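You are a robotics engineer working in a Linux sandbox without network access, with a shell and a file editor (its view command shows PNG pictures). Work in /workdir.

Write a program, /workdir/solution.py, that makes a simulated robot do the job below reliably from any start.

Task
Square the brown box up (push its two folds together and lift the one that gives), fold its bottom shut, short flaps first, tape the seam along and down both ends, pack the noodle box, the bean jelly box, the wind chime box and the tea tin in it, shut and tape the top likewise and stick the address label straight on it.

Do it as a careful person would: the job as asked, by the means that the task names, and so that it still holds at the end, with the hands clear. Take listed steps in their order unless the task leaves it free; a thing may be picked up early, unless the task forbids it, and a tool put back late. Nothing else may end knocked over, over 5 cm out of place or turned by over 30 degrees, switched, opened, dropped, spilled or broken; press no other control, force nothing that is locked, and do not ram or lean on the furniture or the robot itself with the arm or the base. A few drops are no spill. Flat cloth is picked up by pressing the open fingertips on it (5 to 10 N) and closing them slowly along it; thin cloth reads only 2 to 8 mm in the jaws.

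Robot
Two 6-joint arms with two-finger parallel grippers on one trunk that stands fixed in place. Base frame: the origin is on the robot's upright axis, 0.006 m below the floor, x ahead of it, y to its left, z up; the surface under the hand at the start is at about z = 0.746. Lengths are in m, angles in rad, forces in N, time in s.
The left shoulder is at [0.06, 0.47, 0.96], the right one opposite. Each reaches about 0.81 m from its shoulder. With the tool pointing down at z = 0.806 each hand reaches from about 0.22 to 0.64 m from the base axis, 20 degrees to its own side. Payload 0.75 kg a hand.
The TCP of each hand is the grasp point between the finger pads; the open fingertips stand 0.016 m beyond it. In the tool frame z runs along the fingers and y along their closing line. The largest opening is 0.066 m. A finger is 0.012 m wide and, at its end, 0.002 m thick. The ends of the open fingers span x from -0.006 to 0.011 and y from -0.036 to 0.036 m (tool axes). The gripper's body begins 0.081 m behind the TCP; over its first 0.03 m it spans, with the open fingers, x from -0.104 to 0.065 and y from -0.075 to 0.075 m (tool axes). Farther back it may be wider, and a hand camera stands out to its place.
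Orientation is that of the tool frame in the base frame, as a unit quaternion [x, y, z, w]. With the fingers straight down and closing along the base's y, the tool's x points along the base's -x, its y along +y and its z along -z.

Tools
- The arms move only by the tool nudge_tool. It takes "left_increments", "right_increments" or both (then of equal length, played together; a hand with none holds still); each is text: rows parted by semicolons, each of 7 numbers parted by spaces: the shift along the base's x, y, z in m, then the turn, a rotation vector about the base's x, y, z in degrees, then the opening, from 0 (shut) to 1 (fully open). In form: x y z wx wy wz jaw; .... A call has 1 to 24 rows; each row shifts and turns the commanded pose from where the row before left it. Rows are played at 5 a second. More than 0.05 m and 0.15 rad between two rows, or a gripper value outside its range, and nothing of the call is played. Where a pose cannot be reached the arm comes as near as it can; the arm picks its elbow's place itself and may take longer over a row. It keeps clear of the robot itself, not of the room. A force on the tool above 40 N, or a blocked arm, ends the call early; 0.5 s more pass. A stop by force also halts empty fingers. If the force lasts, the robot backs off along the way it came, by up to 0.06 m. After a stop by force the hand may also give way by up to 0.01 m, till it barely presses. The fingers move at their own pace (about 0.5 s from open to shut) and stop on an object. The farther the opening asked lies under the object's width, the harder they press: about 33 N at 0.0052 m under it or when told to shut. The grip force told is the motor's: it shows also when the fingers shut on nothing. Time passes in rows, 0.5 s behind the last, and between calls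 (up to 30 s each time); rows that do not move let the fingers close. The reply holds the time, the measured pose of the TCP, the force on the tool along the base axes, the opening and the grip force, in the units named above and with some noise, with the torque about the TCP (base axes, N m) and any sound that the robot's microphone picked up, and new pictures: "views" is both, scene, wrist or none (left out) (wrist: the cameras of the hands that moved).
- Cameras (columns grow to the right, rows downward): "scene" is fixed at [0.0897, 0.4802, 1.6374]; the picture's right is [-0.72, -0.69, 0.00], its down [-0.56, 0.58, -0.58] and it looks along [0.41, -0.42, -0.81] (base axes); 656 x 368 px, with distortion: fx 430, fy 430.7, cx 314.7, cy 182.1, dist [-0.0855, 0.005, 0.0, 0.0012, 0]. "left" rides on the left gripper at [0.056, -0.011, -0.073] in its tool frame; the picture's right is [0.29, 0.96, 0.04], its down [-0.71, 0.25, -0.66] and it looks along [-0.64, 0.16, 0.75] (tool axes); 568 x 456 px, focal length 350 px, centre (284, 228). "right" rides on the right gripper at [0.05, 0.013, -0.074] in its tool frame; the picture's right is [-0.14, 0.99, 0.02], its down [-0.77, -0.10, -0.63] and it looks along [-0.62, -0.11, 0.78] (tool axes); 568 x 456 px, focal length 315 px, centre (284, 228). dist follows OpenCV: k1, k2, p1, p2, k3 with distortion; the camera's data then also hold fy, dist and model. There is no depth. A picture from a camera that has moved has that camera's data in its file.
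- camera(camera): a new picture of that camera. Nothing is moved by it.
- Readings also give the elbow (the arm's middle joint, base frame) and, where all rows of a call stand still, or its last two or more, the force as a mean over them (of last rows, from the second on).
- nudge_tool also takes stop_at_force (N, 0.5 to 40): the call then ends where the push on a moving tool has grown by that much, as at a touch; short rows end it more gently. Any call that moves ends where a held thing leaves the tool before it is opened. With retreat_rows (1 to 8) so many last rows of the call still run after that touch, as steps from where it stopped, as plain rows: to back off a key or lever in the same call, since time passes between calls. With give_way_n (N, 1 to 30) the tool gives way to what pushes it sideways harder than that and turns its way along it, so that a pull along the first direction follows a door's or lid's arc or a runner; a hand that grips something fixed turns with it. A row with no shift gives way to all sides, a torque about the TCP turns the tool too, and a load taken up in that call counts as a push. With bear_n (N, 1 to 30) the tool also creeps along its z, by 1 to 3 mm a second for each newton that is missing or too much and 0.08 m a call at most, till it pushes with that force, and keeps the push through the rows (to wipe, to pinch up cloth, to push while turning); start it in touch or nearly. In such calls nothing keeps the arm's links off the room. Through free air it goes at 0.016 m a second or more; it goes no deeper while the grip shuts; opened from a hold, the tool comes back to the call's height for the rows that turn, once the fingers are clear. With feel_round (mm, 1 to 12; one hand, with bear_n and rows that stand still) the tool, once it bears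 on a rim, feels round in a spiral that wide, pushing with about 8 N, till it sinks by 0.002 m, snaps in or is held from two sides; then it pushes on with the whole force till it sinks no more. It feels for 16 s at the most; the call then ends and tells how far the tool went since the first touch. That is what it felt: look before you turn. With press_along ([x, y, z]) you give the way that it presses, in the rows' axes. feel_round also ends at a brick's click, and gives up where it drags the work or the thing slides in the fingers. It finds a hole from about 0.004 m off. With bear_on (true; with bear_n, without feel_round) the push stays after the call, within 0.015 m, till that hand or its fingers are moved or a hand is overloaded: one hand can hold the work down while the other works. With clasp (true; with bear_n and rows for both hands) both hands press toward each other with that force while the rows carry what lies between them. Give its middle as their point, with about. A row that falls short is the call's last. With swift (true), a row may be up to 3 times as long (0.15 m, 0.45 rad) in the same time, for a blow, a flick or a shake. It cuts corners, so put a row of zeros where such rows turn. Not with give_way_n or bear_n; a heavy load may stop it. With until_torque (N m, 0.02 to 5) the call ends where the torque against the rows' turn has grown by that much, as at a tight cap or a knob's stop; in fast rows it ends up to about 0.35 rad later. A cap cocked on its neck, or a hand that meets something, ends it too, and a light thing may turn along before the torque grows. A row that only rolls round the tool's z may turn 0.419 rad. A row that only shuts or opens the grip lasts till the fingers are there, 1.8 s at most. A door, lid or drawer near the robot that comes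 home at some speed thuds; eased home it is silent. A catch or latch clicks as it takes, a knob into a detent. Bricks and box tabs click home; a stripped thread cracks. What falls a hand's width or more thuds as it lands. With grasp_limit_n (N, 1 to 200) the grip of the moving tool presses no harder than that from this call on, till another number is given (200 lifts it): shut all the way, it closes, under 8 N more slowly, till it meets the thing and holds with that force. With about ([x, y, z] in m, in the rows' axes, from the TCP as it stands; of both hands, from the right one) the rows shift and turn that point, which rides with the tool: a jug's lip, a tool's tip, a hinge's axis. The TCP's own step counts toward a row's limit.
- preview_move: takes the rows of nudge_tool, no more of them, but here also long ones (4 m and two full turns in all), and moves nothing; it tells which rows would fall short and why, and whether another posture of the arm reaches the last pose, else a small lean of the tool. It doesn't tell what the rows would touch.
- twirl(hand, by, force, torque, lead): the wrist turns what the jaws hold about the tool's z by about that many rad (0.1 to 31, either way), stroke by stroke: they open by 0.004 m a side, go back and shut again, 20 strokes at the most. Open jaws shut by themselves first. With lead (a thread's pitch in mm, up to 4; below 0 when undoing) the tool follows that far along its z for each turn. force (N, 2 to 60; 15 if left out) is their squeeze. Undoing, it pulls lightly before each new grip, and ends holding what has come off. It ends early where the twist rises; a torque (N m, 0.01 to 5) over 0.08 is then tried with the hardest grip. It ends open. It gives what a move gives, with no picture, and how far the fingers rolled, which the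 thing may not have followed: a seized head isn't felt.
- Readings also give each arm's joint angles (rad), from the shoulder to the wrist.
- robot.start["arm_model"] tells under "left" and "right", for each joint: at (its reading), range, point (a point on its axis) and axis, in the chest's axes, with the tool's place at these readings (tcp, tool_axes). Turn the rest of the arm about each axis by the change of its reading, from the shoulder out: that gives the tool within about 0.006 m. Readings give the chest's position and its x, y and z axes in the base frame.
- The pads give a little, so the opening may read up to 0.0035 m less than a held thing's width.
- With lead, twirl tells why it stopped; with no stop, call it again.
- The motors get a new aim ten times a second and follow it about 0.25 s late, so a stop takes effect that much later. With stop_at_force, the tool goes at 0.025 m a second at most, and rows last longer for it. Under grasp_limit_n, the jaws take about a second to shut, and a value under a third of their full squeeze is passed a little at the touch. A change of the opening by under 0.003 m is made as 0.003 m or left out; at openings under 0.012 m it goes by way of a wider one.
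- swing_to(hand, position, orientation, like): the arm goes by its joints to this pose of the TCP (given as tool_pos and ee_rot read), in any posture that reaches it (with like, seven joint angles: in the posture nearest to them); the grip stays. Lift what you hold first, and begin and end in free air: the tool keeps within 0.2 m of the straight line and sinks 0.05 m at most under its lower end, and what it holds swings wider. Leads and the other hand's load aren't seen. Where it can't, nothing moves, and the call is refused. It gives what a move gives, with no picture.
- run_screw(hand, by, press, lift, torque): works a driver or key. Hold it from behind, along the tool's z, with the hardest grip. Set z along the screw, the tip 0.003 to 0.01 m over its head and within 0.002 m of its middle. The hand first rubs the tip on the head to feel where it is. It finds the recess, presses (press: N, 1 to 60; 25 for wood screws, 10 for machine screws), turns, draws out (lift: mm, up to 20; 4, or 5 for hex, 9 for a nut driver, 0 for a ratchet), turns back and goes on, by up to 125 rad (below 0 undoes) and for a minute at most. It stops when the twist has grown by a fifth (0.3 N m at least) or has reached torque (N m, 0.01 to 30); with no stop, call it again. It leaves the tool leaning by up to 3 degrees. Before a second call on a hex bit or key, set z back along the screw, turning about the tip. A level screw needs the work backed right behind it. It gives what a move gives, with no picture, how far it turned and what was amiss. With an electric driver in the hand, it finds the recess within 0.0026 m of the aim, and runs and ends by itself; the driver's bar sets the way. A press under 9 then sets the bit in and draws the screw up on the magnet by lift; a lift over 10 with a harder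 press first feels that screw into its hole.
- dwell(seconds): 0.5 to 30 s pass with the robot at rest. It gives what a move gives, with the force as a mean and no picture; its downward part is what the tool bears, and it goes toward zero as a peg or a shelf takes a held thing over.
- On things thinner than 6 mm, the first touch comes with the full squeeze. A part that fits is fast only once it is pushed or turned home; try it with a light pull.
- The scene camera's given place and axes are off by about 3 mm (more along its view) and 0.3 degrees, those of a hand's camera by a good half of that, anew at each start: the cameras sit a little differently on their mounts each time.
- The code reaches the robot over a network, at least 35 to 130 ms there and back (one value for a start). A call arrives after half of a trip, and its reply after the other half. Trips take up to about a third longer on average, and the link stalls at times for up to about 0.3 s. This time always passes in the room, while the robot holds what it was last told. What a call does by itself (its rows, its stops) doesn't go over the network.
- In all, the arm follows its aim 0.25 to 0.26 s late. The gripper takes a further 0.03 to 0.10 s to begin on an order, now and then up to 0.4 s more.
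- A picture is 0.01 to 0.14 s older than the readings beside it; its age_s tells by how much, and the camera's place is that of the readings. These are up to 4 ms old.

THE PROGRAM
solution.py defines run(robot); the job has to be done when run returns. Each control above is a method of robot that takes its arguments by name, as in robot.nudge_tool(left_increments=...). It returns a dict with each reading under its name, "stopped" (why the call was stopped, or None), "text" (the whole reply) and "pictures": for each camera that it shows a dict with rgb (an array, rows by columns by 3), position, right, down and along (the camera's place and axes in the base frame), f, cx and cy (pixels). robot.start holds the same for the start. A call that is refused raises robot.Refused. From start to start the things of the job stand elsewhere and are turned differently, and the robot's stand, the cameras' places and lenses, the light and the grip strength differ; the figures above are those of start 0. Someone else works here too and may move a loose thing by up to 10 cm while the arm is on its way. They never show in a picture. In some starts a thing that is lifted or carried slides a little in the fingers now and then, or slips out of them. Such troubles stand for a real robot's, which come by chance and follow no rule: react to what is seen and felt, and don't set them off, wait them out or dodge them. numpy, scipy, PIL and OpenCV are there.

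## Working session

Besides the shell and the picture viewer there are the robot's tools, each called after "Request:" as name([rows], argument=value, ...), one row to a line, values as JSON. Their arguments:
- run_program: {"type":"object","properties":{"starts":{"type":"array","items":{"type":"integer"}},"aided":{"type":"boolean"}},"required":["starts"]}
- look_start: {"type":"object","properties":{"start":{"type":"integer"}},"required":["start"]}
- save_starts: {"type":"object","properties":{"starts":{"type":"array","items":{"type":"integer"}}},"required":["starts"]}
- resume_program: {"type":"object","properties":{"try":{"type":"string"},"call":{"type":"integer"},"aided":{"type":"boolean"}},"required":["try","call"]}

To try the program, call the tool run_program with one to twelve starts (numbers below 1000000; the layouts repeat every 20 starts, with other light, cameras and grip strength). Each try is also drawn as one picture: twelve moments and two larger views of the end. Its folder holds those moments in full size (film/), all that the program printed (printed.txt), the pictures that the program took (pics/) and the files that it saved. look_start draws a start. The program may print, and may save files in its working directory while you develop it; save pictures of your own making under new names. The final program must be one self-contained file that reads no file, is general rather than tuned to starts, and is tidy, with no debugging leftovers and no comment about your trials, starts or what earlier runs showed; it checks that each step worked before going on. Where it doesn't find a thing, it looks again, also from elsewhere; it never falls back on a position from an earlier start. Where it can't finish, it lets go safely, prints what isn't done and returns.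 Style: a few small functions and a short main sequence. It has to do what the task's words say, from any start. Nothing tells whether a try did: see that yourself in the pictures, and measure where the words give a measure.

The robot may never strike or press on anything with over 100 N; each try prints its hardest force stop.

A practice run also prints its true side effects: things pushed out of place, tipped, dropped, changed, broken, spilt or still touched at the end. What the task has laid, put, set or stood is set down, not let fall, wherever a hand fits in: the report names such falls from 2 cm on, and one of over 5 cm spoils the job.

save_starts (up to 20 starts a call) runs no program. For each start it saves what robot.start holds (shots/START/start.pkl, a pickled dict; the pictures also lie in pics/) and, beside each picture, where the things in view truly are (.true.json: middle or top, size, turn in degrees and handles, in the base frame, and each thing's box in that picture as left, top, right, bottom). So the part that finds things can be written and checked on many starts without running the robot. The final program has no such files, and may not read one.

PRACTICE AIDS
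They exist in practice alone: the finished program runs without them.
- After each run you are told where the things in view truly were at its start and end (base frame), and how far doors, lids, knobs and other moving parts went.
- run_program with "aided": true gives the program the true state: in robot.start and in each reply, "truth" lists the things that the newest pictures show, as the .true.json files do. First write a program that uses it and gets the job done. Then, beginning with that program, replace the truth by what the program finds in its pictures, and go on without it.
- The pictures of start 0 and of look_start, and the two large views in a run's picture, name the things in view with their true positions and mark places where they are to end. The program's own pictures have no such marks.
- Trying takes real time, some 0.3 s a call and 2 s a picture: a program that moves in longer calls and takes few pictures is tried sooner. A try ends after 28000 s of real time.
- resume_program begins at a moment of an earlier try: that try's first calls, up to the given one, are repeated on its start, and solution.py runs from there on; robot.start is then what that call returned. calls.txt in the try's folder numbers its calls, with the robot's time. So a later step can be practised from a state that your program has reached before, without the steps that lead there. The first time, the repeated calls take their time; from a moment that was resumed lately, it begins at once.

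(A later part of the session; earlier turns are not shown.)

View /workdir/tmp/a.png

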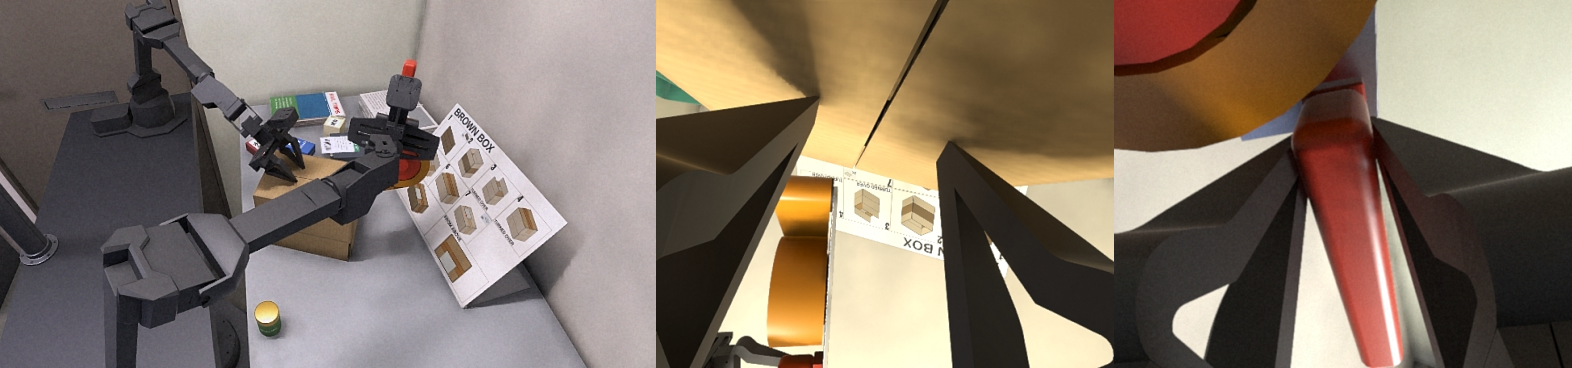

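```bash
cd /workdir && wc -l src/*.py && cat src/a_geom.py src/b_arm.py
```

```text
  165 src/a_geom.py
  371 src/b_arm.py
  268 src/c_view.py
  134 src/d_things.py
  218 src/e_bench.py
  164 src/f_hands.py
  374 src/g_box.py
  161 src/h_tape.py
   81 src/i_label.py
 1936 total
"""Makes up a shipping box with two arms, packs it, tapes it shut and labels it.

Poses are 4 x 4 matrices in the robot's base frame. Lengths are in m, joint angles in rad and
all other angles in degrees.
"""
import itertools
import re
from collections import namedtuple
from contextlib import suppress
from functools import cached_property, lru_cache, partial

import cv2
import numpy as np
from scipy.optimize import differential_evolution, least_squares
from scipy.sparse.csgraph import dijkstra
from scipy.spatial.transform import Rotation


class Trouble(Exception):
    """A step did not work."""


class OutOfReach(Trouble):
    """An arm fell short of a pose."""


class Blocked(Trouble):
    """An arm was stopped on its way."""


class Missed(Trouble):
    """A thing was not where the hand went for it, or did not stay in the fingers."""


# ---------------------------------------------------------------- geometry

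X, Y, Z = np.eye(3)
BASE = np.eye(4)
CUBE = np.array(list(itertools.product((-0.5, 0.5), repeat=3)))
DRUM = np.array([(np.cos(a) / 2, np.sin(a) / 2, z) for z in (-0.5, 0.5) for a in np.arange(24) * np.pi / 12])


def vec(*values):
    return np.array(values, float)


def norm(v):
    return float(np.linalg.norm(v))


def unit(v):
    return np.asarray(v, float) / norm(v)


def sin(degrees):
    return np.sin(np.radians(degrees))


def cos(degrees):
    return np.cos(np.radians(degrees))


def wrap(degrees, period=360):
    return (degrees + period / 2) % period - period / 2


def rot(rotation_vector):
    return cv2.Rodrigues(np.asarray(rotation_vector, float))[0]


def rotvec(T):
    return Rotation.from_matrix(T[:3, :3]).as_rotvec()


def pose(p, R=BASE[:3, :3]):
    T = np.eye(4)
    T[:3, :3], T[:3, 3] = R, p
    return T


def shift(*p):
    return pose(np.ravel(p))


def turn(axis, degrees):
    return pose(0, rot(axis * np.radians(degrees)))


def level(x, y, z, yaw):
    """The pose of a thing that lies level."""
    return shift(x, y, z) @ turn(Z, yaw)


def yaw_of(T):
    return float(np.degrees(np.arctan2(T[1, 0], T[0, 0])))


def inv(T):
    return pose(-T[:3, :3].T @ T[:3, 3], T[:3, :3].T)


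def apply(T, points):
    return np.asarray(points, float) @ T[:3, :3].T + T[:3, 3]


def pointing(p, z, y):
    """The pose at p with its z axis along z and its y axis as near to y as can be."""
    z = unit(z)
    x = unit(np.cross(y, z))
    return pose(p, np.column_stack([x, np.cross(z, x), z]))


def blend(A, B, t):
    return pose(A[:3, 3] * (1 - t) + B[:3, 3] * t, rot(rotvec(B @ inv(A)) * t) @ A[:3, :3])


def apart(A, B):
    """Distance and angle (rad) between two poses."""
    return vec(norm(A[:3, 3] - B[:3, 3]), np.arccos(np.clip((np.sum(A[:3, :3] * B[:3, :3]) - 1) / 2, -1, 1)))


class Block(namedtuple("Block", "T size shape", defaults=[CUBE])):
    """A cuboid or a cylinder, centred on its pose."""

    @property
    def corners(self):
        return apply(self.T, self.shape * self.size)

    @property
    def skin(self):
        return skin(self.corners) if len(self.shape) == len(CUBE) else self.corners

    def moved(self, T):
        return self._replace(T=T @ self.T)

    def gaps(self, points):
        """How far outside each of the points lies."""
        local = np.abs((points - self.T[:3, 3]) @ self.T[:3, :3]).T
        if len(self.shape) > len(CUBE):
            local[0], local[1] = np.hypot(local[0], local[1]), 0
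        x, y, z = local - self.size[:, None] / 2
        return (np.sqrt(np.maximum(x, 0) ** 2 + np.maximum(y, 0) ** 2 + np.maximum(z, 0) ** 2)
                + np.minimum(np.maximum(np.maximum(x, y), z), 0))


def span(T, low, high, shape=CUBE):
    """The block between two opposite corners that are given in the frame T."""
    return Block(T @ shift(np.add(low, high) / 2), np.abs(np.subtract(high, low)), shape)


def skin(corners, spacing=0.012):
    """Points all over the faces of a body with eight corners."""
    counts = [int(norm(corners[k] - corners[0]) / spacing) + 2 for k in (4, 2, 1)]
    grid = np.array(list(itertools.product(*(np.linspace(-1, 1, n) for n in counts))))
    grid = grid[np.abs(grid).max(1) > 0.999]
    return np.prod(0.5 + grid[:, None] * CUBE, axis=2) @ corners


def clearance(points, blocks, enough=0.03):
    """The least gap between the points and the blocks; a gap over `enough` counts as that."""
    middle = points.mean(0, keepdims=True)
    reach = np.sqrt(np.square(points - middle).sum(1).max()) + enough
    return min([enough] + [block.gaps(points).min() for block in blocks if block.gaps(middle) < reach])


# ---------------------------------------------------------------- arms

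UPPER_ARM, FOREARM, HAND, CRANK = 0.3059, 0.300, 0.200, 0.1965
JOINT_LOW = vec(-1.0, -1.78, 0.06, -3.0, -1.8, -3.0)
JOINT_HIGH = vec(2.0, 1.19, 3.05, 3.0, 2.15, 3.0)
FRICTION = vec(0.0026, 0.009, 0.007, 0.002, 0.004, 0.003)  # how far a joint trails its command
LOAD_FRICTION = vec(0, 0.44, 0, 0, 0, 0)  # and how much more, as a share of its sag
STIFFNESS = vec(110, 230, 700, 85, 140, 16)  # N m / rad
LEVER = vec(0.5, 0.5, 0.4, 0.2, 0.22, 0.12)  # about how far a joint moves the hand, m / rad
PARKED = vec(-0.1, -0.4, 1.8, 0, 1.6, 0)
OPEN = 0.066
TIP = shift(0.003, 0, 0.016)  # midway between the fingertips, in the tool frame

Plan = namedtuple("Plan", "cost q way opening choice")


def tip_at(T, p, z, y):
    """The tool pose with the fingertips at p, the fingers along z and closing along y, all in the frame T."""
    return T @ pointing(p, z, y) @ inv(TIP)


def finger_parts(opening):
    """The corners of the two fingers in the tool frame."""
    sections = [((-0.002, 0.008), (0.0, 0.002), 0.016), ((-0.03, 0.03), (0.005, 0.031), -0.054),
                ((-0.03, 0.03), (0.0, 0.031), -0.072)]
    return [np.array([(xs[i], side * (opening / 2 + ys[j]), z) for i in (0, 1) for j in (0, 1) for xs, ys, z in ends])
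            for side in (-1, 1) for ends in zip(sections, sections[1:])]


PALM = [span(BASE, low, high).corners for low, high in (
    ((-0.02, -0.075, -0.096), (0.02, 0.075, -0.072)), ((-0.035, -0.04, -0.2), (0.035, 0.04, -0.096)),
    ((0.02, -0.03, -0.11), (0.068, 0.03, -0.067)), ((-0.117, -0.027, -0.145), (-0.035, 0.027, -0.092)))]


@lru_cache(maxsize=None)
def hand_skin(opening):
    return np.vstack([skin(part, 0.011) for part in finger_parts(opening)] + [skin(part, 0.016) for part in PALM])


class Arm:
    """Kinematics and state of one arm. Joint angles are the true ones unless named otherwise."""

    def __init__(self, name, start):
        self.name = name
        self.sign = -1.0 if name == "left" else 1.0
        self.shoulder = np.add(start["chest position"], start["arm_model"][name]["point"][1])
        tool = pose(start[name + "_tool_pos"], Rotation.from_quat(start[name + "_ee_rot"]).as_matrix())
        self.camera = inv(tool) @ camera_pose(start["pictures"][name])
        self.mount_error = BASE
        self.offset = np.zeros(6)  # true joint angles less their readings
        self.opening, self.busy = OPEN, False  # it is busy while it holds the box down
        self.carry()
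        self.read(start)
        self.lose_track()

    def read(self, reply):
        self.reading = np.delete(reply[self.name + "_joint angles"], 2)
        self.width, self.squeeze = reply[self.name + "_gripper_width"], reply[self.name + "_grasp_force"]

    def lose_track(self):
        """Guess the commanded pose from the readings, till the next swing sets it anew."""
        self.lost = True
        self.trim = np.zeros(6)  # lasting difference between reading and command
        self.lead = np.zeros(6)  # how far the command runs ahead to overcome friction
        self.wanted = self.reading
        self.command = self.step_to(self.q)

    def carry(self, thing=None):
        """Note what the hand holds, given in the tool frame."""
        self.held, self.cargo, self.weight = (thing, thing.blocks(), thing.kind.weight) if thing else (None, [], 0.0)
        self.cargo_skin = [block.skin for block in self.cargo]

    @property
    def q(self):
        return self.reading + self.offset

    @property
    def goal(self):
        return self.wanted + self.offset

    @property
    def at(self):
        """Where the tool is."""
        return self.fk(self.q)

    @property
    def aim(self):
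        """Where the tool was last sent."""
        return self.fk(self.goal)

    def links(self, q):
        """Elbow, wrist and tool pose."""
        base = rot(Z * self.sign * q[0])
        elbow = self.shoulder + base @ vec(np.sin(q[1] + CRANK), 0, np.cos(q[1] + CRANK)) * UPPER_ARM
        fore = base @ rot(Y * (q[1] + q[2]))
        wrist = elbow + fore[:, 2] * FOREARM
        R = fore @ rot(Z * self.sign * q[3]) @ rot(Y * q[4]) @ rot(Z * self.sign * q[5])
        return elbow, wrist, pose(wrist + R[:, 2] * HAND, R)

    def fk(self, q):
        return self.links(q)[2]

    def postures(self, T):
        """All joint angles that put the tool at T."""
        w = T[:3, 3] - T[:3, 2] * HAND - self.shoulder
        d = norm(w)
        if not 0.19 < d < UPPER_ARM + FOREARM - 0.006:
            return []
        yaw, lean = np.arctan2(w[1], w[0]), np.arctan2(np.hypot(w[0], w[1]), w[2])
        upper = lean - np.arccos((UPPER_ARM ** 2 + d * d - FOREARM ** 2) / (2 * UPPER_ARM * d)) - CRANK
        fore = lean + np.arccos((FOREARM ** 2 + d * d - UPPER_ARM ** 2) / (2 * FOREARM * d))
        M = (rot(Z * yaw) @ rot(Y * fore)).T @ T[:3, :3]
        both = [vec(self.sign * yaw, upper, fore - upper, self.sign * np.arctan2(k * M[1, 2], k * M[0, 2]),
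                    k * np.arccos(np.clip(M[2, 2], -1, 1)), self.sign * np.arctan2(k * M[2, 1], -k * M[2, 0]))
                for k in (1, -1)]
        return [q for q in both if np.all((JOINT_LOW < q - self.offset) & (q - self.offset < JOINT_HIGH))]

    def ik(self, T, near):
        found = self.postures(T)
        if not found:
            raise Trouble(f"the {self.name} hand cannot reach {T[:3, 3].round(3)}")
        return min(found, key=lambda q: np.abs(q - near).sum())

    def strain(self, q):
        """How awkward a posture is: stretched, near a straight wrist, near a stop or with the elbow out. 1 is the most to use."""
        stretch = norm(self.links(q)[1] - self.shoulder) + 0.009 * self.weight
        to_stop = np.minimum(q - self.offset - JOINT_LOW, JOINT_HIGH - q + self.offset).min()
        elbow_out = -np.sin(q[1]) * np.sin(q[0]) * (self.sign < 0)
        return max((stretch - 0.5) / 0.075, (0.45 - abs(q[4] - self.offset[4])) / 0.25, (0.3 - to_stop) / 0.27, elbow_out / 0.2,
                   -q[1] / 0.7, 0)

    def give(self, q, force, point):
        """How far the joints give under a force at a point of the tool frame."""
        elbow, wrist, T = self.links(q)
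        across = rot(Z * self.sign * q[0]) @ Y
        axes = [Z * self.sign, across, across, unit(wrist - elbow) * self.sign,
                T[:3, :3] @ rot(-Z * self.sign * q[5]) @ Y, T[:3, 2] * self.sign]
        levers = apply(T, point) - [self.shoulder, self.shoulder, elbow, wrist, wrist, wrist]
        return np.sum(np.cross(levers, force) * axes, axis=1) / STIFFNESS

    def pressing(self, T, force, point=TIP[:3, 3]):
        """The pose to aim at so that the tool, held up at T, presses with that force, or as hard as the force limit allows."""
        outward = abs(force @ unit(T[:3, 3] - self.shoulder))  # this way the joints' friction counts toward the limit
        force = force / max((norm(force) + 0.7 * outward) / 33, 1)
        return next((self.fk(q + self.give(q, force, point)) for q in self.postures(T)), T)

    def sag(self, q):
        """How far the joints give under the weight of the arm and its cargo."""
        elbow, wrist, T = self.links(q)
        out = rot(Z * self.sign * q[0]) @ X
        hand, fore = T[:3, 3] - wrist, unit(wrist - elbow)
        pitch_axis = T[:3, :3] @ rot(-Z * self.sign * q[5]) @ Y
        a, b, c = (elbow - self.shoulder) @ out, (wrist - elbow) @ out, hand @ out
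        own = vec(0, 0.065 * a + 0.012 * b + 0.016 * c + 0.0065, 0.008 * (b + c) + 0.0036,
                  -0.04 * self.sign * np.cross(fore, hand)[2], -0.017 * np.cross(pitch_axis, hand)[2], 0)
        return own + (self.give(q, -self.weight * Z, self.cargo[0].T[:3, 3]) if self.weight else 0)

    def step_to(self, q):
        """Make q the goal and return the command that brings the arm there."""
        sag = self.sag(q)
        friction = FRICTION + LOAD_FRICTION * sag
        self.lead = np.clip(self.lead + 4 * (q - self.goal), -friction, friction)
        self.wanted = q - self.offset
        return self.fk(self.wanted + self.lead - sag - self.trim)

    def hand_points(self, T, opening):
        """Points on the hand and its cargo."""
        return apply(T, np.vstack([hand_skin(round(opening, 3))] + self.cargo_skin))

    def limbs(self, q):
        """Upper arm and forearm as blocks."""
        elbow, wrist, _ = self.links(q)
        across = rot(Z * self.sign * q[0]) @ Y
        return [Block(pointing((a + b) / 2, b - a, across), vec(thick, 0.09, 0.35))
                for a, b, thick in ((self.shoulder, elbow, 0.13), (elbow, wrist, 0.07))]

    def blocks(self, q):
        """The whole arm as an obstacle."""
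        T = self.fk(q)
        hand = [span(T, part.min(0), part.max(0)) for part in finger_parts(self.opening) + PALM]
        return hand + self.limbs(q) + [block.moved(T) for block in self.cargo]

    def choose(self, way_of, blocks, touched=(), breaks=(), **ranges):
        """The best of the ways way_of(**choice), for all choices from the ranges; early values are preferred.

        A way is a list of tool poses, with free travel at its breaks; one of the ranges is the opening. Only the ends of the fingers may come
        near the touched blocks. A cost over 1 tells that the way is too tight or too far off.
        """
        best = Plan(np.inf, None, [self.aim], self.opening, None)
        for ranks in sorted(itertools.product(*(range(len(values)) for values in ranges.values())), key=sum):
            if 0.02 * sum(ranks) > best.cost:
                break
            choice = {name: values[k] for (name, values), k in zip(ranges.items(), ranks)}
            way, points = way_of(**choice), hand_skin(round(choice["opening"], 3))
            efforts = [self.effort(part) for part in np.split(np.array(way), breaks)]
            cost, q = max(effort for effort, _ in efforts) + 0.02 * sum(ranks), efforts[0][1]
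            tight = 0.0
            for T in way:
                if cost + tight < best.cost:
                    room = min(clearance(self.hand_points(T, choice["opening"]), blocks),
                               clearance(apply(T, points[points[:, 2] < -0.03]), touched))
                    tight = max(tight, max(1.2 - room / 0.012, 0) ** 2)
            if cost + tight < best.cost:
                best = Plan(cost + tight, q, way, choice["opening"], choice)
        return best

    def follow(self, way, q):
        """The postures along a way that is begun in the posture q."""
        return list(itertools.accumulate(way[1:], lambda near, T: self.ik(T, near), initial=q))

    def effort(self, way):
        """How hard it is on the arm to follow a way, and the posture to begin it in."""
        options = [(np.inf, None)]
        for q in self.postures(way[0]):
            try:
                path = self.follow(way, q)
            except Trouble:
                continue
            flips = any(np.abs(b - a)[3:].max() > 1.2 + 1.5 * apart(A, B)[1]
                        for a, b, A, B in zip(path, path[1:], way, way[1:]))
            if not flips:
                options.append((0.7 * max(map(self.strain, path)) ** 3 + 0.08 * norm((q - self.goal) * LEVER), q))
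        return min(options, key=lambda option: option[0])

    def exits(self, q):
        """Postures by which the hand may get from q out into free air."""
        T = self.fk(q)
        out = unit((T[:3, 3] - self.shoulder) * (1, 1, 0))
        steps = [up * (Z - out * up) + aside * np.cross(Z, out) - back * T[:3, 2]
                 for back, aside, up in itertools.product((0, 0.05), (0, 0.05, -0.05), (0, 0.06, 0.14, 0.24))]
        near = [self.ik(shift(step) @ T, q) for step in steps[1:] if self.postures(shift(step) @ T)]
        high = [vec(pan, *lift, *q[3:]) for pan in (q[0], 0.15, 0.5) for lift in ((-0.1, 1.6), (-0.1, 1.2))]
        return [k for k in near + high if self.strain(k) <= max(1, self.strain(q))]

    def route(self, q, blocks):
        """The shortest chain of joint moves from the present goal to q that keeps clear of the blocks."""
        def room(k):
            forearm = self.limbs(k)[1].corners
            return min(clearance(self.hand_points(self.fk(k), max(self.opening, self.width)), blocks),
                       clearance(np.vstack(np.linspace(forearm[::2], forearm[1::2], 8)), blocks) + 0.01)

        def free(k):
            return room(k) > min(0.02, *(gap - 0.003 + 0.06 * norm((k - end) * LEVER) for end, gap in ends))

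        @lru_cache(maxsize=None)
        def barred(a, b):
            between = np.linspace(nodes[a], nodes[b], int(lengths[a, b] / 0.014) + 2)
            return not all(map(free, np.random.default_rng(0).permutation(between)))

        ends = [(k, room(k)) for k in (self.goal, q)]
        nodes = np.array([self.goal, q, *filter(free, self.exits(self.goal) + self.exits(q))])
        lengths = np.linalg.norm((nodes - nodes[:, None]) * LEVER, axis=2) + 0.01
        while (onward := dijkstra(lengths, indices=1, return_predecessors=True)[1])[0] >= 0:
            chain = [0]
            while chain[-1] != 1 and not barred(chain[-1], onward[chain[-1]]):
                chain.append(onward[chain[-1]])
            if chain[-1] == 1:
                return nodes[chain]
            lengths[onward[chain[-1]], chain[-1]] = np.inf
        raise Trouble(f"there is no clear way for the {self.name} arm")


def row_text(A, B, opening):
    return " ".join(f"{v:.6f}" for v in (*(B - A)[:3, 3], *np.degrees(rotvec(B @ inv(A))), min(opening / OPEN, 1)))


class Motion:
    """Moves both arms."""

    def __init__(self, robot):
        self.robot, self.heard = robot, []
        self.left, self.right = self.arms = Arm("left", robot.start), Arm("right", robot.start)

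    def other(self, arm):
        return self.right if arm is self.left else self.left

    def call(self, control, arms=(), **arguments):
        """Use one of the robot's controls, which moves the given arms."""
        try:
            reply = getattr(self.robot, control)(**arguments)
        except self.robot.Refused as refusal:
            raise Trouble(f"the robot refused a move: {refusal}")
        for arm in self.arms:
            arm.read(reply)
        self.heard += re.findall(r"\w+", "".join(re.findall(r"heard:(.*)", reply["text"])))
        if reply["stopped"] or "out of reach" in reply["text"] and "grasp_limit_n" not in arguments:
            for arm in arms:
                arm.lose_track()
            kind = Missed if "left the tool" in reply["text"] else OutOfReach if "out of reach" in reply["text"] else Blocked
            raise kind(f"a move was cut short: {reply['stopped'] or 'out of reach'}")
        return reply

    def wait(self, seconds):
        self.call("dwell", seconds=seconds)

    def swing(self, arm, q):
        """Go to q through free air; this also makes the commanded pose known."""
        arm.command, arm.lost = arm.step_to(q), False
        self.call("swing_to", [arm], hand=arm.name, position=arm.command[:3, 3].tolist(),
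                  orientation=Rotation.from_matrix(arm.command[:3, :3]).as_quat().tolist(),
                  like=np.insert(q - arm.offset, 2, 0).tolist())

    def play(self, paths, **options):
        """Follow joint paths, one for each arm that moves; the shorter path waits at its end."""
        rows = {arm: [] for arm in paths}
        for arm, path in paths.items():
            if arm.lost:
                self.swing(arm, path[0])
        for k in range(max(map(len, paths.values()))):
            targets = {arm: arm.step_to(path[min(k, len(path) - 1)]) for arm, path in paths.items()}
            parts = max(int(max(apart(arm.command, T) / (0.048, 0.145))) + 1 for arm, T in targets.items())
            for arm, T in targets.items():
                way = [blend(arm.command, T, part / parts) for part in range(parts + 1)]
                rows[arm] += [row_text(A, B, arm.opening) for A, B in zip(way, way[1:])]
                arm.command = T
        count = len(next(iter(rows.values())))
        for chunk in np.array_split(np.arange(count), (count + 23) // 24):
            texts = {arm.name + "_increments": ";".join(rows[arm][k] for k in chunk) for arm in paths}
            self.call("nudge_tool", paths, **texts, **options)

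    def move(self, ways, speed=0.1):
        """Go along straight lines through the given poses, the arms keeping in step."""
        paths = {arm: [arm.goal] for arm in ways}
        for targets in zip(*ways.values()):
            legs = {arm: (arm.fk(paths[arm][-1]), T) for arm, T in zip(ways, targets)}
            parts = max(int(max(apart(*leg) / (speed / 5, min(speed * 1.4, 0.13)))) + 1 for leg in legs.values())
            for (arm, leg), k in itertools.product(legs.items(), range(parts)):
                paths[arm].append(arm.ik(blend(*leg, (k + 1) / parts), paths[arm][-1]))
                if np.abs(paths[arm][-1] - paths[arm][-2]).max() > 0.7:
                    raise Trouble(f"the {arm.name} wrist would flip")
        self.play({arm: path[1:] for arm, path in paths.items()})

    def go(self, arm, *way, speed=0.1):
        self.move({arm: way}, speed)

    def travel(self, arm, q, blocks):
        """Go to the posture q by a clear route."""
        blocks = blocks + self.other(arm).blocks(self.other(arm).q)
        arm.trim = arm.trim / 2
        for last_try in (False, False, True):
            chain = arm.route(q, blocks)
            pace = np.maximum(LEVER / (0.025 if arm.cargo else 0.045), 1 / 0.16)
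            path = [k for a, b in zip(chain, chain[1:]) for k in np.linspace(a, b, int(norm((b - a) * pace)) + 2)[1:]]
            try:
                return self.play({arm: path})
            except Blocked:
                reached = np.argmin([norm((k - arm.q) * LEVER) for k in path])
                self.swing(arm, path[max(reached - 2, 0)])
                raise
            except OutOfReach:
                if last_try:
                    raise

    def settle(self, *arms):
        """In free air, take out what is left between goal and reading."""
        for _ in range(3):
            off = [arm for arm in arms if max(apart(arm.at, arm.aim) / (0.0025, 0.02)) > 1]
            if not off:
                return
            for arm in off:
                error = arm.q - arm.goal
                arm.trim = np.clip(arm.trim + 0.6 * error, -0.04, 0.04)
                arm.lead = arm.lead - 4 * error
            self.play({arm: [arm.goal] for arm in off})

    def grip(self, arms, opening, force=200):
        for arm in arms:
            arm.opening = opening
        self.play({arm: [arm.goal] * 2 for arm in arms}, grasp_limit_n=force)
```

```bash
cd /workdir && cat src/c_view.py src/d_things.py
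```

```text
# ---------------------------------------------------------------- pictures

MAP_CELL = 0.004
MAP = np.stack(np.meshgrid(np.arange(0.1, 0.9, MAP_CELL), np.arange(-0.75, 0.75, MAP_CELL), [0]), -1)[:, :, 0]


def camera_pose(picture):
    axes = np.column_stack([picture["right"], picture["down"], picture["along"]])
    return pose(picture["position"], Rotation.from_matrix(axes).as_matrix())


def ramp(values, zero, one):
    return np.clip((values - zero) / (one - zero), 0, 1)


def sample(image, pixels):
    """The image's values at a grid of pixels, NaN outside it."""
    grid = np.clip(pixels, -9, 9999).astype(np.float32)
    return cv2.remap(np.float32(image), grid[..., 0], grid[..., 1], cv2.INTER_LINEAR, borderValue=(np.nan,) * 3)


class View:
    """A picture with its camera and with the arms' readings at that moment."""

    def __init__(self, picture, arms, arm=None):
        self.raw = np.asarray(picture["rgb"])
        self.f = vec(picture["f"], picture.get("fy", picture["f"]))
        self.c = vec(picture["cx"], picture["cy"]) - 0.5
        self.dist = np.array(picture.get("dist", np.zeros(5)), float)
        self.told, self.arm = camera_pose(picture), arm
        self.states = {other: (other.reading, other.width, other.cargo) for other in arms}
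        self.white = np.ones(3)
        self.correct(BASE)

    def correct(self, scene_error):
        """Put the camera where it truly is."""
        if self.arm:
            reading = self.states[self.arm][0]
            self.T = self.arm.fk(reading + self.arm.offset) @ inv(self.arm.fk(reading)) @ self.told @ self.arm.mount_error
        else:
            self.T = self.told @ scene_error

    def project(self, points):
        v = (points - self.T[:3, 3]) @ self.T[:3, :3]
        depth = np.maximum(v[..., 2], 1e-3)
        x, y = v[..., 0] / depth, v[..., 1] / depth
        k1, k2, p1, p2, k3 = self.dist
        r2 = np.minimum(x * x + y * y, 2.0)
        gain = 1 + r2 * (k1 + r2 * (k2 + r2 * k3))
        return np.stack([x * gain + 2 * p1 * x * y + p2 * (r2 + 2 * x * x),
                         y * gain + p1 * (r2 + 2 * y * y) + 2 * p2 * x * y], -1) * self.f + self.c

    def cover(self, bodies):
        """The pixels that convex bodies, each given by its corners, take up."""
        mask = np.zeros(self.raw.shape[:2], np.uint8)
        for corners in bodies:
            if apply(inv(self.T), corners)[:, 2].min() > -0.02:
                hull = cv2.convexHull(np.int32(np.clip(self.project(corners), -3e4, 3e4) * 8))
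                cv2.fillConvexPoly(mask, hull, 1, shift=3)
        return mask

    def hidden(self, blocks=(), cargo=True):
        """The pixels that show the robot or one of the blocks."""
        bodies = [block.corners for block in blocks]
        for arm, (reading, width, held) in self.states.items():
            q = reading + arm.offset
            parts = finger_parts(width) + PALM * (arm is not self.arm) + [block.corners for block in held] * cargo
            bodies += [apply(arm.fk(q), part) for part in parts]
            bodies += [limb.corners for limb in arm.limbs(q) if arm is not self.arm]
        return cv2.dilate(self.cover(bodies), np.ones((7, 7) if self.arm else (3, 3))) > 0

    def table_grey(self, height):
        """Colours of the grey pixels in the middle of the table, each scaled to a mean of 1."""
        grid = MAP[70:290:2, 50:140:2] + height * Z
        colours = sample(np.where(self.hidden()[..., None], np.nan, self.raw), self.project(grid)).reshape(-1, 3)
        high, low = colours.max(1), colours.min(1)
        colours = colours[(high < 248) & (low > 55) & (high < 1.45 * low)]
        return colours / colours.mean(1, keepdims=True)

    @cached_property
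    def rgb(self):
        return np.float32(np.minimum(self.raw / self.white, 255 / self.white.max()))

    @cached_property
    def tint(self):
        """Hue (0 red, 60 yellow, 120 green, 240 blue) and strength of each pixel's colour."""
        r, g, b = cv2.split(np.log(cv2.GaussianBlur(self.rgb, (0, 0), 0.7) + 12))
        return cv2.cartToPolar(r - (g + b) / 2, (g - b) * 0.866, angleInDegrees=True)[::-1]

    @cached_property
    def lightness(self):
        """Each pixel's brightness against that of the picture's light parts."""
        grey = self.rgb.max(2)
        return grey / np.percentile(grey, 88)


def tinted(hue, spread, weakest, strongest=9.0):
    """A colour: a function that tells for each pixel of a view how like it is, from 0 to 1."""
    def likeness(view):
        hues, strength = view.tint
        return (ramp(np.abs(wrap(hues - hue)), spread + 8, spread) * ramp(strength, 0.55 * weakest, weakest)
                * ramp(strength, 1.25 * strongest, strongest))
    return likeness


def dark(view):
    return ramp(view.lightness, 0.72, 0.58) * ramp(view.tint[1], 0.42, 0.3)


def not_dark(view):
    return 1 - dark(view)


def white(view):
    return ramp(view.lightness, 0.72, 0.86) * ramp(view.tint[1], 0.2, 0.12)


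def printed(view):
    """Dark strokes on a light ground."""
    ground = cv2.morphologyEx(view.lightness, cv2.MORPH_CLOSE, np.ones((17, 17)))
    ink = ramp(view.lightness / ground, 0.8, 0.55) * ramp(ground, 0.7, 0.85) * ramp(view.tint[1], 0.25, 0.15)
    return ramp(cv2.blur(ink, (7, 7)), 0, 0.4)


def either(*colours):
    return lambda view: np.max([colour(view) for colour in colours], axis=0)


def both(*colours):
    return lambda view: np.min([colour(view) for colour in colours], axis=0)


def filled(colour):
    """The colour's patches together with what is printed on them."""
    def likeness(view):
        patches = cv2.morphologyEx(np.uint8(colour(view) > 0.5), cv2.MORPH_CLOSE, np.ones((3, 3)))
        result = np.zeros(patches.shape, np.float32)
        for contour in cv2.findContours(patches, cv2.RETR_EXTERNAL, cv2.CHAIN_APPROX_SIMPLE)[0]:
            hull, (x, y, w, h) = cv2.convexHull(contour), cv2.boundingRect(contour)
            if patches[y:y + h, x:x + w].sum() > 0.22 * cv2.contourArea(hull):
                cv2.fillConvexPoly(result, hull, 1)
        return result
    return likeness


def from_above(views, colour, hidden, height):
    """How much of the colour each view shows in each cell of the map, taken at that height; NaN where it is not seen."""
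    return np.array([sample(np.where(mask, np.nan, colour(view)), view.project(MAP + height * Z))
                     for view, mask in zip(views, hidden)])


def search(views, marks, hidden, yaws, allowed=1):
    """The few places (x, y and yaw) where a thing is most likely to lie.

    The marks are (block, colour) pairs of the thing at the origin. Each should show its colour, and its surroundings not.
    """
    maps = []
    for block, colour in marks:
        seen = from_above(views, colour, hidden, block.T[2, 3])
        maps.append(np.float32((np.nansum(seen, 0) + 0.05) / (np.isfinite(seen).sum(0) + 0.3)) ** 2)
    peaks = []
    for yaw in yaws:
        score = allowed
        for (block, _), likeness in zip(marks, maps):
            outline = apply(turn(Z, yaw), block.corners)[:, :2] / MAP_CELL
            half = int(np.abs(outline).max()) + 8
            inside = np.zeros((2 * half + 1,) * 2, np.float32)
            cv2.fillConvexPoly(inside, cv2.convexHull(np.int32((outline + half) * 8)), 1, shift=3)
            around = cv2.dilate(inside, np.ones((15, 15))) - cv2.dilate(inside, np.ones((7, 7)))
            contrast = cv2.filter2D(likeness, -1, inside / inside.sum() - 1.7 * around / around.sum())
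            score = score * (np.maximum(contrast, 0) + 0.02)
        cell = np.unravel_index(score.argmax(), score.shape)
        peaks.append(vec(score[cell], *MAP[cell][:2], yaw))
    places = []
    for peak in sorted(peaks, key=lambda peak: -peak[0]):
        if all(np.abs((peak[1:] - place) / (0.03, 0.03, 14)).max() > 1 for place in places):
            places.append(peak[1:])
    return places[:5]


def outline_points(view, bodies, hidden, merged):
    """Points on the visible outline of convex bodies, as weights on their corners, and the outward directions there."""
    pixels = view.project(np.vstack(bodies))
    count = len(pixels)
    weights, normals, first = [np.zeros((0, count))], [np.zeros((0, 2))], 0
    for corners in bodies:
        hull = first + cv2.convexHull(np.float32(pixels[first:first + len(corners)]), returnPoints=False)[:, 0]
        first += len(corners)
        for i, j in zip(hull, np.roll(hull, -1)):
            edge = pixels[j] - pixels[i]
            if 1.5 < norm(edge) < 3000:
                t = np.linspace(0, 1, 2 * int(norm(edge) / 7) + 3)[1::2]
                weights.append(np.zeros((len(t), count)))
                weights[-1][:, i], weights[-1][:, j] = 1 - t, t
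                normals.append(np.tile(unit((edge[1], -edge[0])), (len(t), 1)))
    weights, normals = np.vstack(weights), np.vstack(normals)
    if len(weights):
        at = view.project(weights @ np.vstack(bodies))[None]
        keep = (sample(hidden, at)[0] == 0) & (sample(view.cover(bodies * merged), at + 2.5 * normals)[0] < 0.3)
        weights, normals = weights[keep], normals[keep]
    return weights, normals


def find_edges(view, likeness, pixels, normals, reach, merged):
    """How far out along each normal the colour ends; NaN where it is not seen to end."""
    steps = np.arange(-reach - 5.0, reach + 6.0)
    lines = pixels[:, None] + normals[:, None] * steps[:, None]
    beside = normals[:, None, ::-1] * (1.5, -1.5)
    like = sample(likeness, lines)
    rgb = np.mean([sample(view.rgb, lines + k * beside) for k in (-1, 0, 1)], axis=0)
    middle = np.arange(5, len(steps) - 5)
    inside, outside = (np.max([like[:, middle + side * k] for k in ks], axis=0) for side, ks in ((-1, (2, 3)), (1, (3,))))
    slope = np.nan_to_num(np.linalg.norm(np.gradient(rgb, axis=1), axis=2))
    sharp = np.sqrt(slope[:, middle] / (slope[:, middle] + 12))
    score = np.nan_to_num(inside - merged * outside) * sharp * (1 - 0.15 * np.abs(steps[middle]) / reach)
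    score *= (slope[:, middle] >= slope[:, middle - 1]) & (slope[:, middle] >= slope[:, middle + 1])
    rows, best = np.arange(len(pixels)), middle[score.argmax(1)]
    before, peak, after = (slope[rows, best + k] for k in (-1, 0, 1))
    fraction = np.clip((before - after) / (2 * (before + after - 2 * peak) - 1e-6), -0.5, 0.5)
    return np.where(score.max(1) > 0.22, steps[best] + fraction, np.nan)


def rough_fit(views, blocks_of, limits, colour, hidden):
    """The values, within the limits to either side, at which blocks_of(values) covers most of the colour and least else."""
    def misfit(values):
        bodies = [block.corners for block in blocks_of(values)]
        return sum(loss[view.cover(bodies) > 0].sum() for view, loss in zip(views, losses))

    losses = [(0.5 - colour(view)) * ~mask * (1 if view.arm else 3) for view, mask in zip(views, hidden)]
    return differential_evolution(misfit, list(zip(-limits, limits)), maxiter=30, popsize=4, polish=False, seed=0).x


Fit = namedtuple("Fit", "values seen agreed share")


def fit(views, blocks_of, guess, doubt, colour, hidden, reaches=(16, 10, 5, 3, 2), merged=True):
    """Adjust the values until the outline of blocks_of(values) lies on the colour's edges in the views.

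    doubt tells how far off each guess may be. Unless they are merged, each block has an outline of its own.
    The result also tells how many outline points each view shows, how many of them agree, and their share in all.
    """
    likeness = [np.where(mask, np.nan, colour(view)) for view, mask in zip(views, hidden)]

    def bodies_at(change):
        return [block.corners for block in blocks_of(guess + change * doubt)]

    def misses(change):
        corners = np.vstack(bodies_at(change))
        return [np.sum((view.project(weights @ corners) - edge) * normals, axis=1) for view, weights, normals, edge in marks]

    def residuals(change):
        miss = np.nan_to_num(np.concatenate(misses(change))) / scale
        return np.r_[np.sign(miss) * np.sqrt(np.log1p(miss ** 2)) * 0.5, change]

    change = np.zeros(len(guess))
    for reach in reaches:
        bodies, marks, scale = bodies_at(change), [], max(reach / 4, 0.7)
        for view, like, mask in zip(views, likeness, hidden):
            weights, normals = outline_points(view, bodies, mask, merged)
            edge = view.project(weights @ np.vstack(bodies))
            if len(edge):
                edge += normals * find_edges(view, like, edge, normals, reach if view.arm else reach // 3 + 2, merged)[:, None]
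            marks.append((view, weights, normals, edge))
        change = least_squares(residuals, change, max_nfev=6, ftol=1e-3).x
    seen, agreed = np.transpose([(len(miss), np.sum(np.abs(miss) < 2)) for miss in misses(change)])
    return Fit(guess + change * doubt, seen, agreed, agreed.sum() / (seen.sum() + 10))


# ---------------------------------------------------------------- the things of the job

BROWN = tinted(36, 13, 0.26, 0.62)
CARD, FLAP = 0.004, 0.0813
SHORT, LONG = [0, 2], [1, 3]  # the walls, counted round the box from the one on its +x side
HALF = (0.115, 0.08, 0.115, 0.08)  # from the box's middle to the inside of each wall
HINGE = (0.0465, 0.0505, 0.0465, 0.0505)  # from the middle of each wall to its flaps


class Carton:
    """The brown box. Its x runs along the seams and its z toward the end that is being worked on."""

    def __init__(self, T, corner=2.0, upper=(0, 0, 0, 0), lower=(0, 0, 0, 0)):
        self.T, self.corner = T, corner  # the corner angle is 90 when the box is square
        self.upper, self.lower = vec(*upper), vec(*lower)  # how far each flap is folded inward

    def wall(self, k):
        """The frame in the middle of a wall's inner face, with x outward."""
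        if k in SHORT:
            return self.T @ turn(Z, 90 * k) @ level(HALF[k], 0, 0, self.corner - 90)
        return self.T @ turn(Z, 90 * k) @ shift(HALF[k] * sin(self.corner), -HALF[k] * cos(self.corner), 0)

    def walls(self):
        return [span(self.wall(k), (0, -HALF[k - 1], -HINGE[k]), (CARD, HALF[k - 1], HINGE[k])) for k in range(4)]

    def rim(self, k, end=1):
        return self.wall(k) @ shift(0, 0, end * HINGE[k])

    def hinge(self, k, end=1):
        """The frame in the middle of a flap's crease, with the flap along its z and x out of its outer face."""
        return self.rim(k, end) @ turn(Y, -self.upper[k] if end > 0 else self.lower[k])

    def flaps(self, end):
        return [span(self.hinge(k, end), (0, 0.0027 - HALF[k - 1], 0), (CARD, HALF[k - 1] - 0.0027, end * FLAP))
                for k in range(4)]

    def blocks(self):
        return self.walls() + self.flaps(1) + self.flaps(-1)

    def holds(self, thing):
        return self.lower.min() > 45 and np.all(np.abs((inv(self.T) @ thing.T)[:2, 3]) < HALF[:2])

    def at(self, T):
        return Carton(T, self.corner, self.upper, self.lower)

    def resting(self, height):
        """The same box, raised or lowered so that it rests on that height."""
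        return self.at(shift(0, 0, height - min(block.corners[:, 2].min() for block in self.blocks())) @ self.T)


def lying_carton(x, y, table, yaw, corner):
    return Carton(level(x, y, table + CARD + HALF[1] * sin(corner), yaw) @ turn(X, 90), corner)


BLUE, WINE = tinted(217, 12, 0.3), tinted(-1, 16, 0.27, 0.62)
CREAM = both(tinted(48, 16, 0.11, 0.3), lambda view: ramp(view.lightness, 0.4, 0.55))
GREEN, GOLD, MINT = tinted(103, 20, 0.2), tinted(52, 12, 0.25), tinted(145, 18, 0.15)
RED, ORANGE = tinted(2, 13, 0.62), tinted(35, 11, 0.75)


class Kind:
    """A loose thing. Its frame is on the table; the fingers close along its y."""

    size, yaws = vec(), range(0, 180, 5)
    spins, pitches = (0, 180), (0, 10, -10, 20, -20, 15, 25, 30, -30, 38, 45, 52, 60)  # how the hand may be turned and leant on it
    force, weight, merged = 12, 1.0, True

    def __init__(self, name, colour, **traits):
        self.__dict__.update(name=name, colour=colour, **traits)

    def bulk(self, size):
        """The room that it takes up."""
        return [Block(shift(0, 0, size[2] / 2), size, CUBE if len(self.yaws) > 1 else DRUM)]

    def body(self, size):
        """The parts whose outline, in its colour, tells exactly where it is."""
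        return self.bulk(size)

    @cached_property
    def marks(self):
        """The parts, with their colours, that tell it from other things."""
        return [(self.bulk(self.size)[0], filled(self.colour))]

    def hold(self, size):
        """Where the fingertips take it."""
        return vec(0, 0, size[2] - 0.018)

    def openings(self, size):
        return [min(size[1] + play, OPEN) for play in (0.015, 0.009)]


class Thing(namedtuple("Thing", "kind T size")):
    def blocks(self):
        return [block.moved(self.T) for block in self.kind.bulk(self.size)]

    def body(self):
        return [block.moved(self.T) for block in self.kind.body(self.size)]

    def moved(self, T):
        return self._replace(T=T @ self.T)

    def lying(self):
        return self._replace(T=level(*self.T[:3, 3], yaw_of(self.T)))


def patch(width, height, shape=CUBE):
    return Block(shift(0, 0, height), vec(width, width, 0), shape)


NOODLES = Kind("noodle box", BLUE, size=vec(0.17, 0.05, 0.032))
JELLY = Kind("bean jelly box", WINE, size=vec(0.125, 0.044, 0.03))
CHIME = Kind("wind chime box", either(CREAM, white), size=vec(0.055, 0.055, 0.054), spins=(0, 90, 180, 270),
             yaws=range(0, 90, 5), marks=[(patch(0.054, 0.02), filled(CREAM)), (patch(0.024, 0.054), printed)], merged=False,
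             body=lambda size: [Block(shift(0, 0, size[2] / 2), size), Block(shift(0, 0, size[2]), size * (1, 1, 0))])
TIN = Kind("tea tin", either(GREEN, GOLD), size=vec(0.05, 0.05, 0.07), spins=range(0, 360, 30), yaws=(0,),
           marks=[(patch(0.05, 0.015, DRUM), filled(GREEN)), (patch(0.05, 0.066, DRUM), filled(GOLD))])
GOODS = (NOODLES, JELLY, CHIME, TIN)

HANDLE = span(BASE, (-0.1524, -0.0267, 0.0153), (-0.0236, -0.0073, 0.0427))
ROLL = span(BASE, (-0.017, -0.045, 0.005), (0.091, 0.063, 0.054), DRUM)
HUB = span(BASE, (-0.001, -0.029, 0.054), (0.075, 0.047, 0.055), DRUM)
ROLLER = span(BASE, (0.1295, -0.0625, 0.003), (0.1535, -0.0385, 0.055), DRUM)
NOSE = span(BASE, (0.06, -0.055, 0.0), (0.14, -0.015, 0.055))
GUN = Kind("tape gun", either(RED, ORANGE), yaws=range(0, 360, 6), spins=(180, 175, 185, 170, 190), force=200, weight=4.7,
           marks=[(HUB, RED), (HANDLE, RED)], body=lambda size: [ROLL, HANDLE], openings=lambda size: [0.04],
           bulk=lambda size: [ROLL, ROLLER, NOSE, HANDLE], hold=lambda size: vec(-0.033, -0.017, 0.021))

SHEET = span(BASE, (-0.038, -0.057, 0.075), (0.038, 0.057, 0.0755))
HEADER = span(BASE, (-0.038, 0.037, 0.075), (0.038, 0.057, 0.075))
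FEEDER = span(BASE, (-0.06, -0.033, 0), (0.06, 0.085, 0.075))
LABEL = Kind("address label", either(white, MINT), yaws=range(0, 360, 6), body=lambda size: [SHEET],
             marks=[(SHEET, either(white, MINT)), (HEADER, MINT), (FEEDER, filled(dark))], bulk=lambda size: [SHEET, FEEDER])
```

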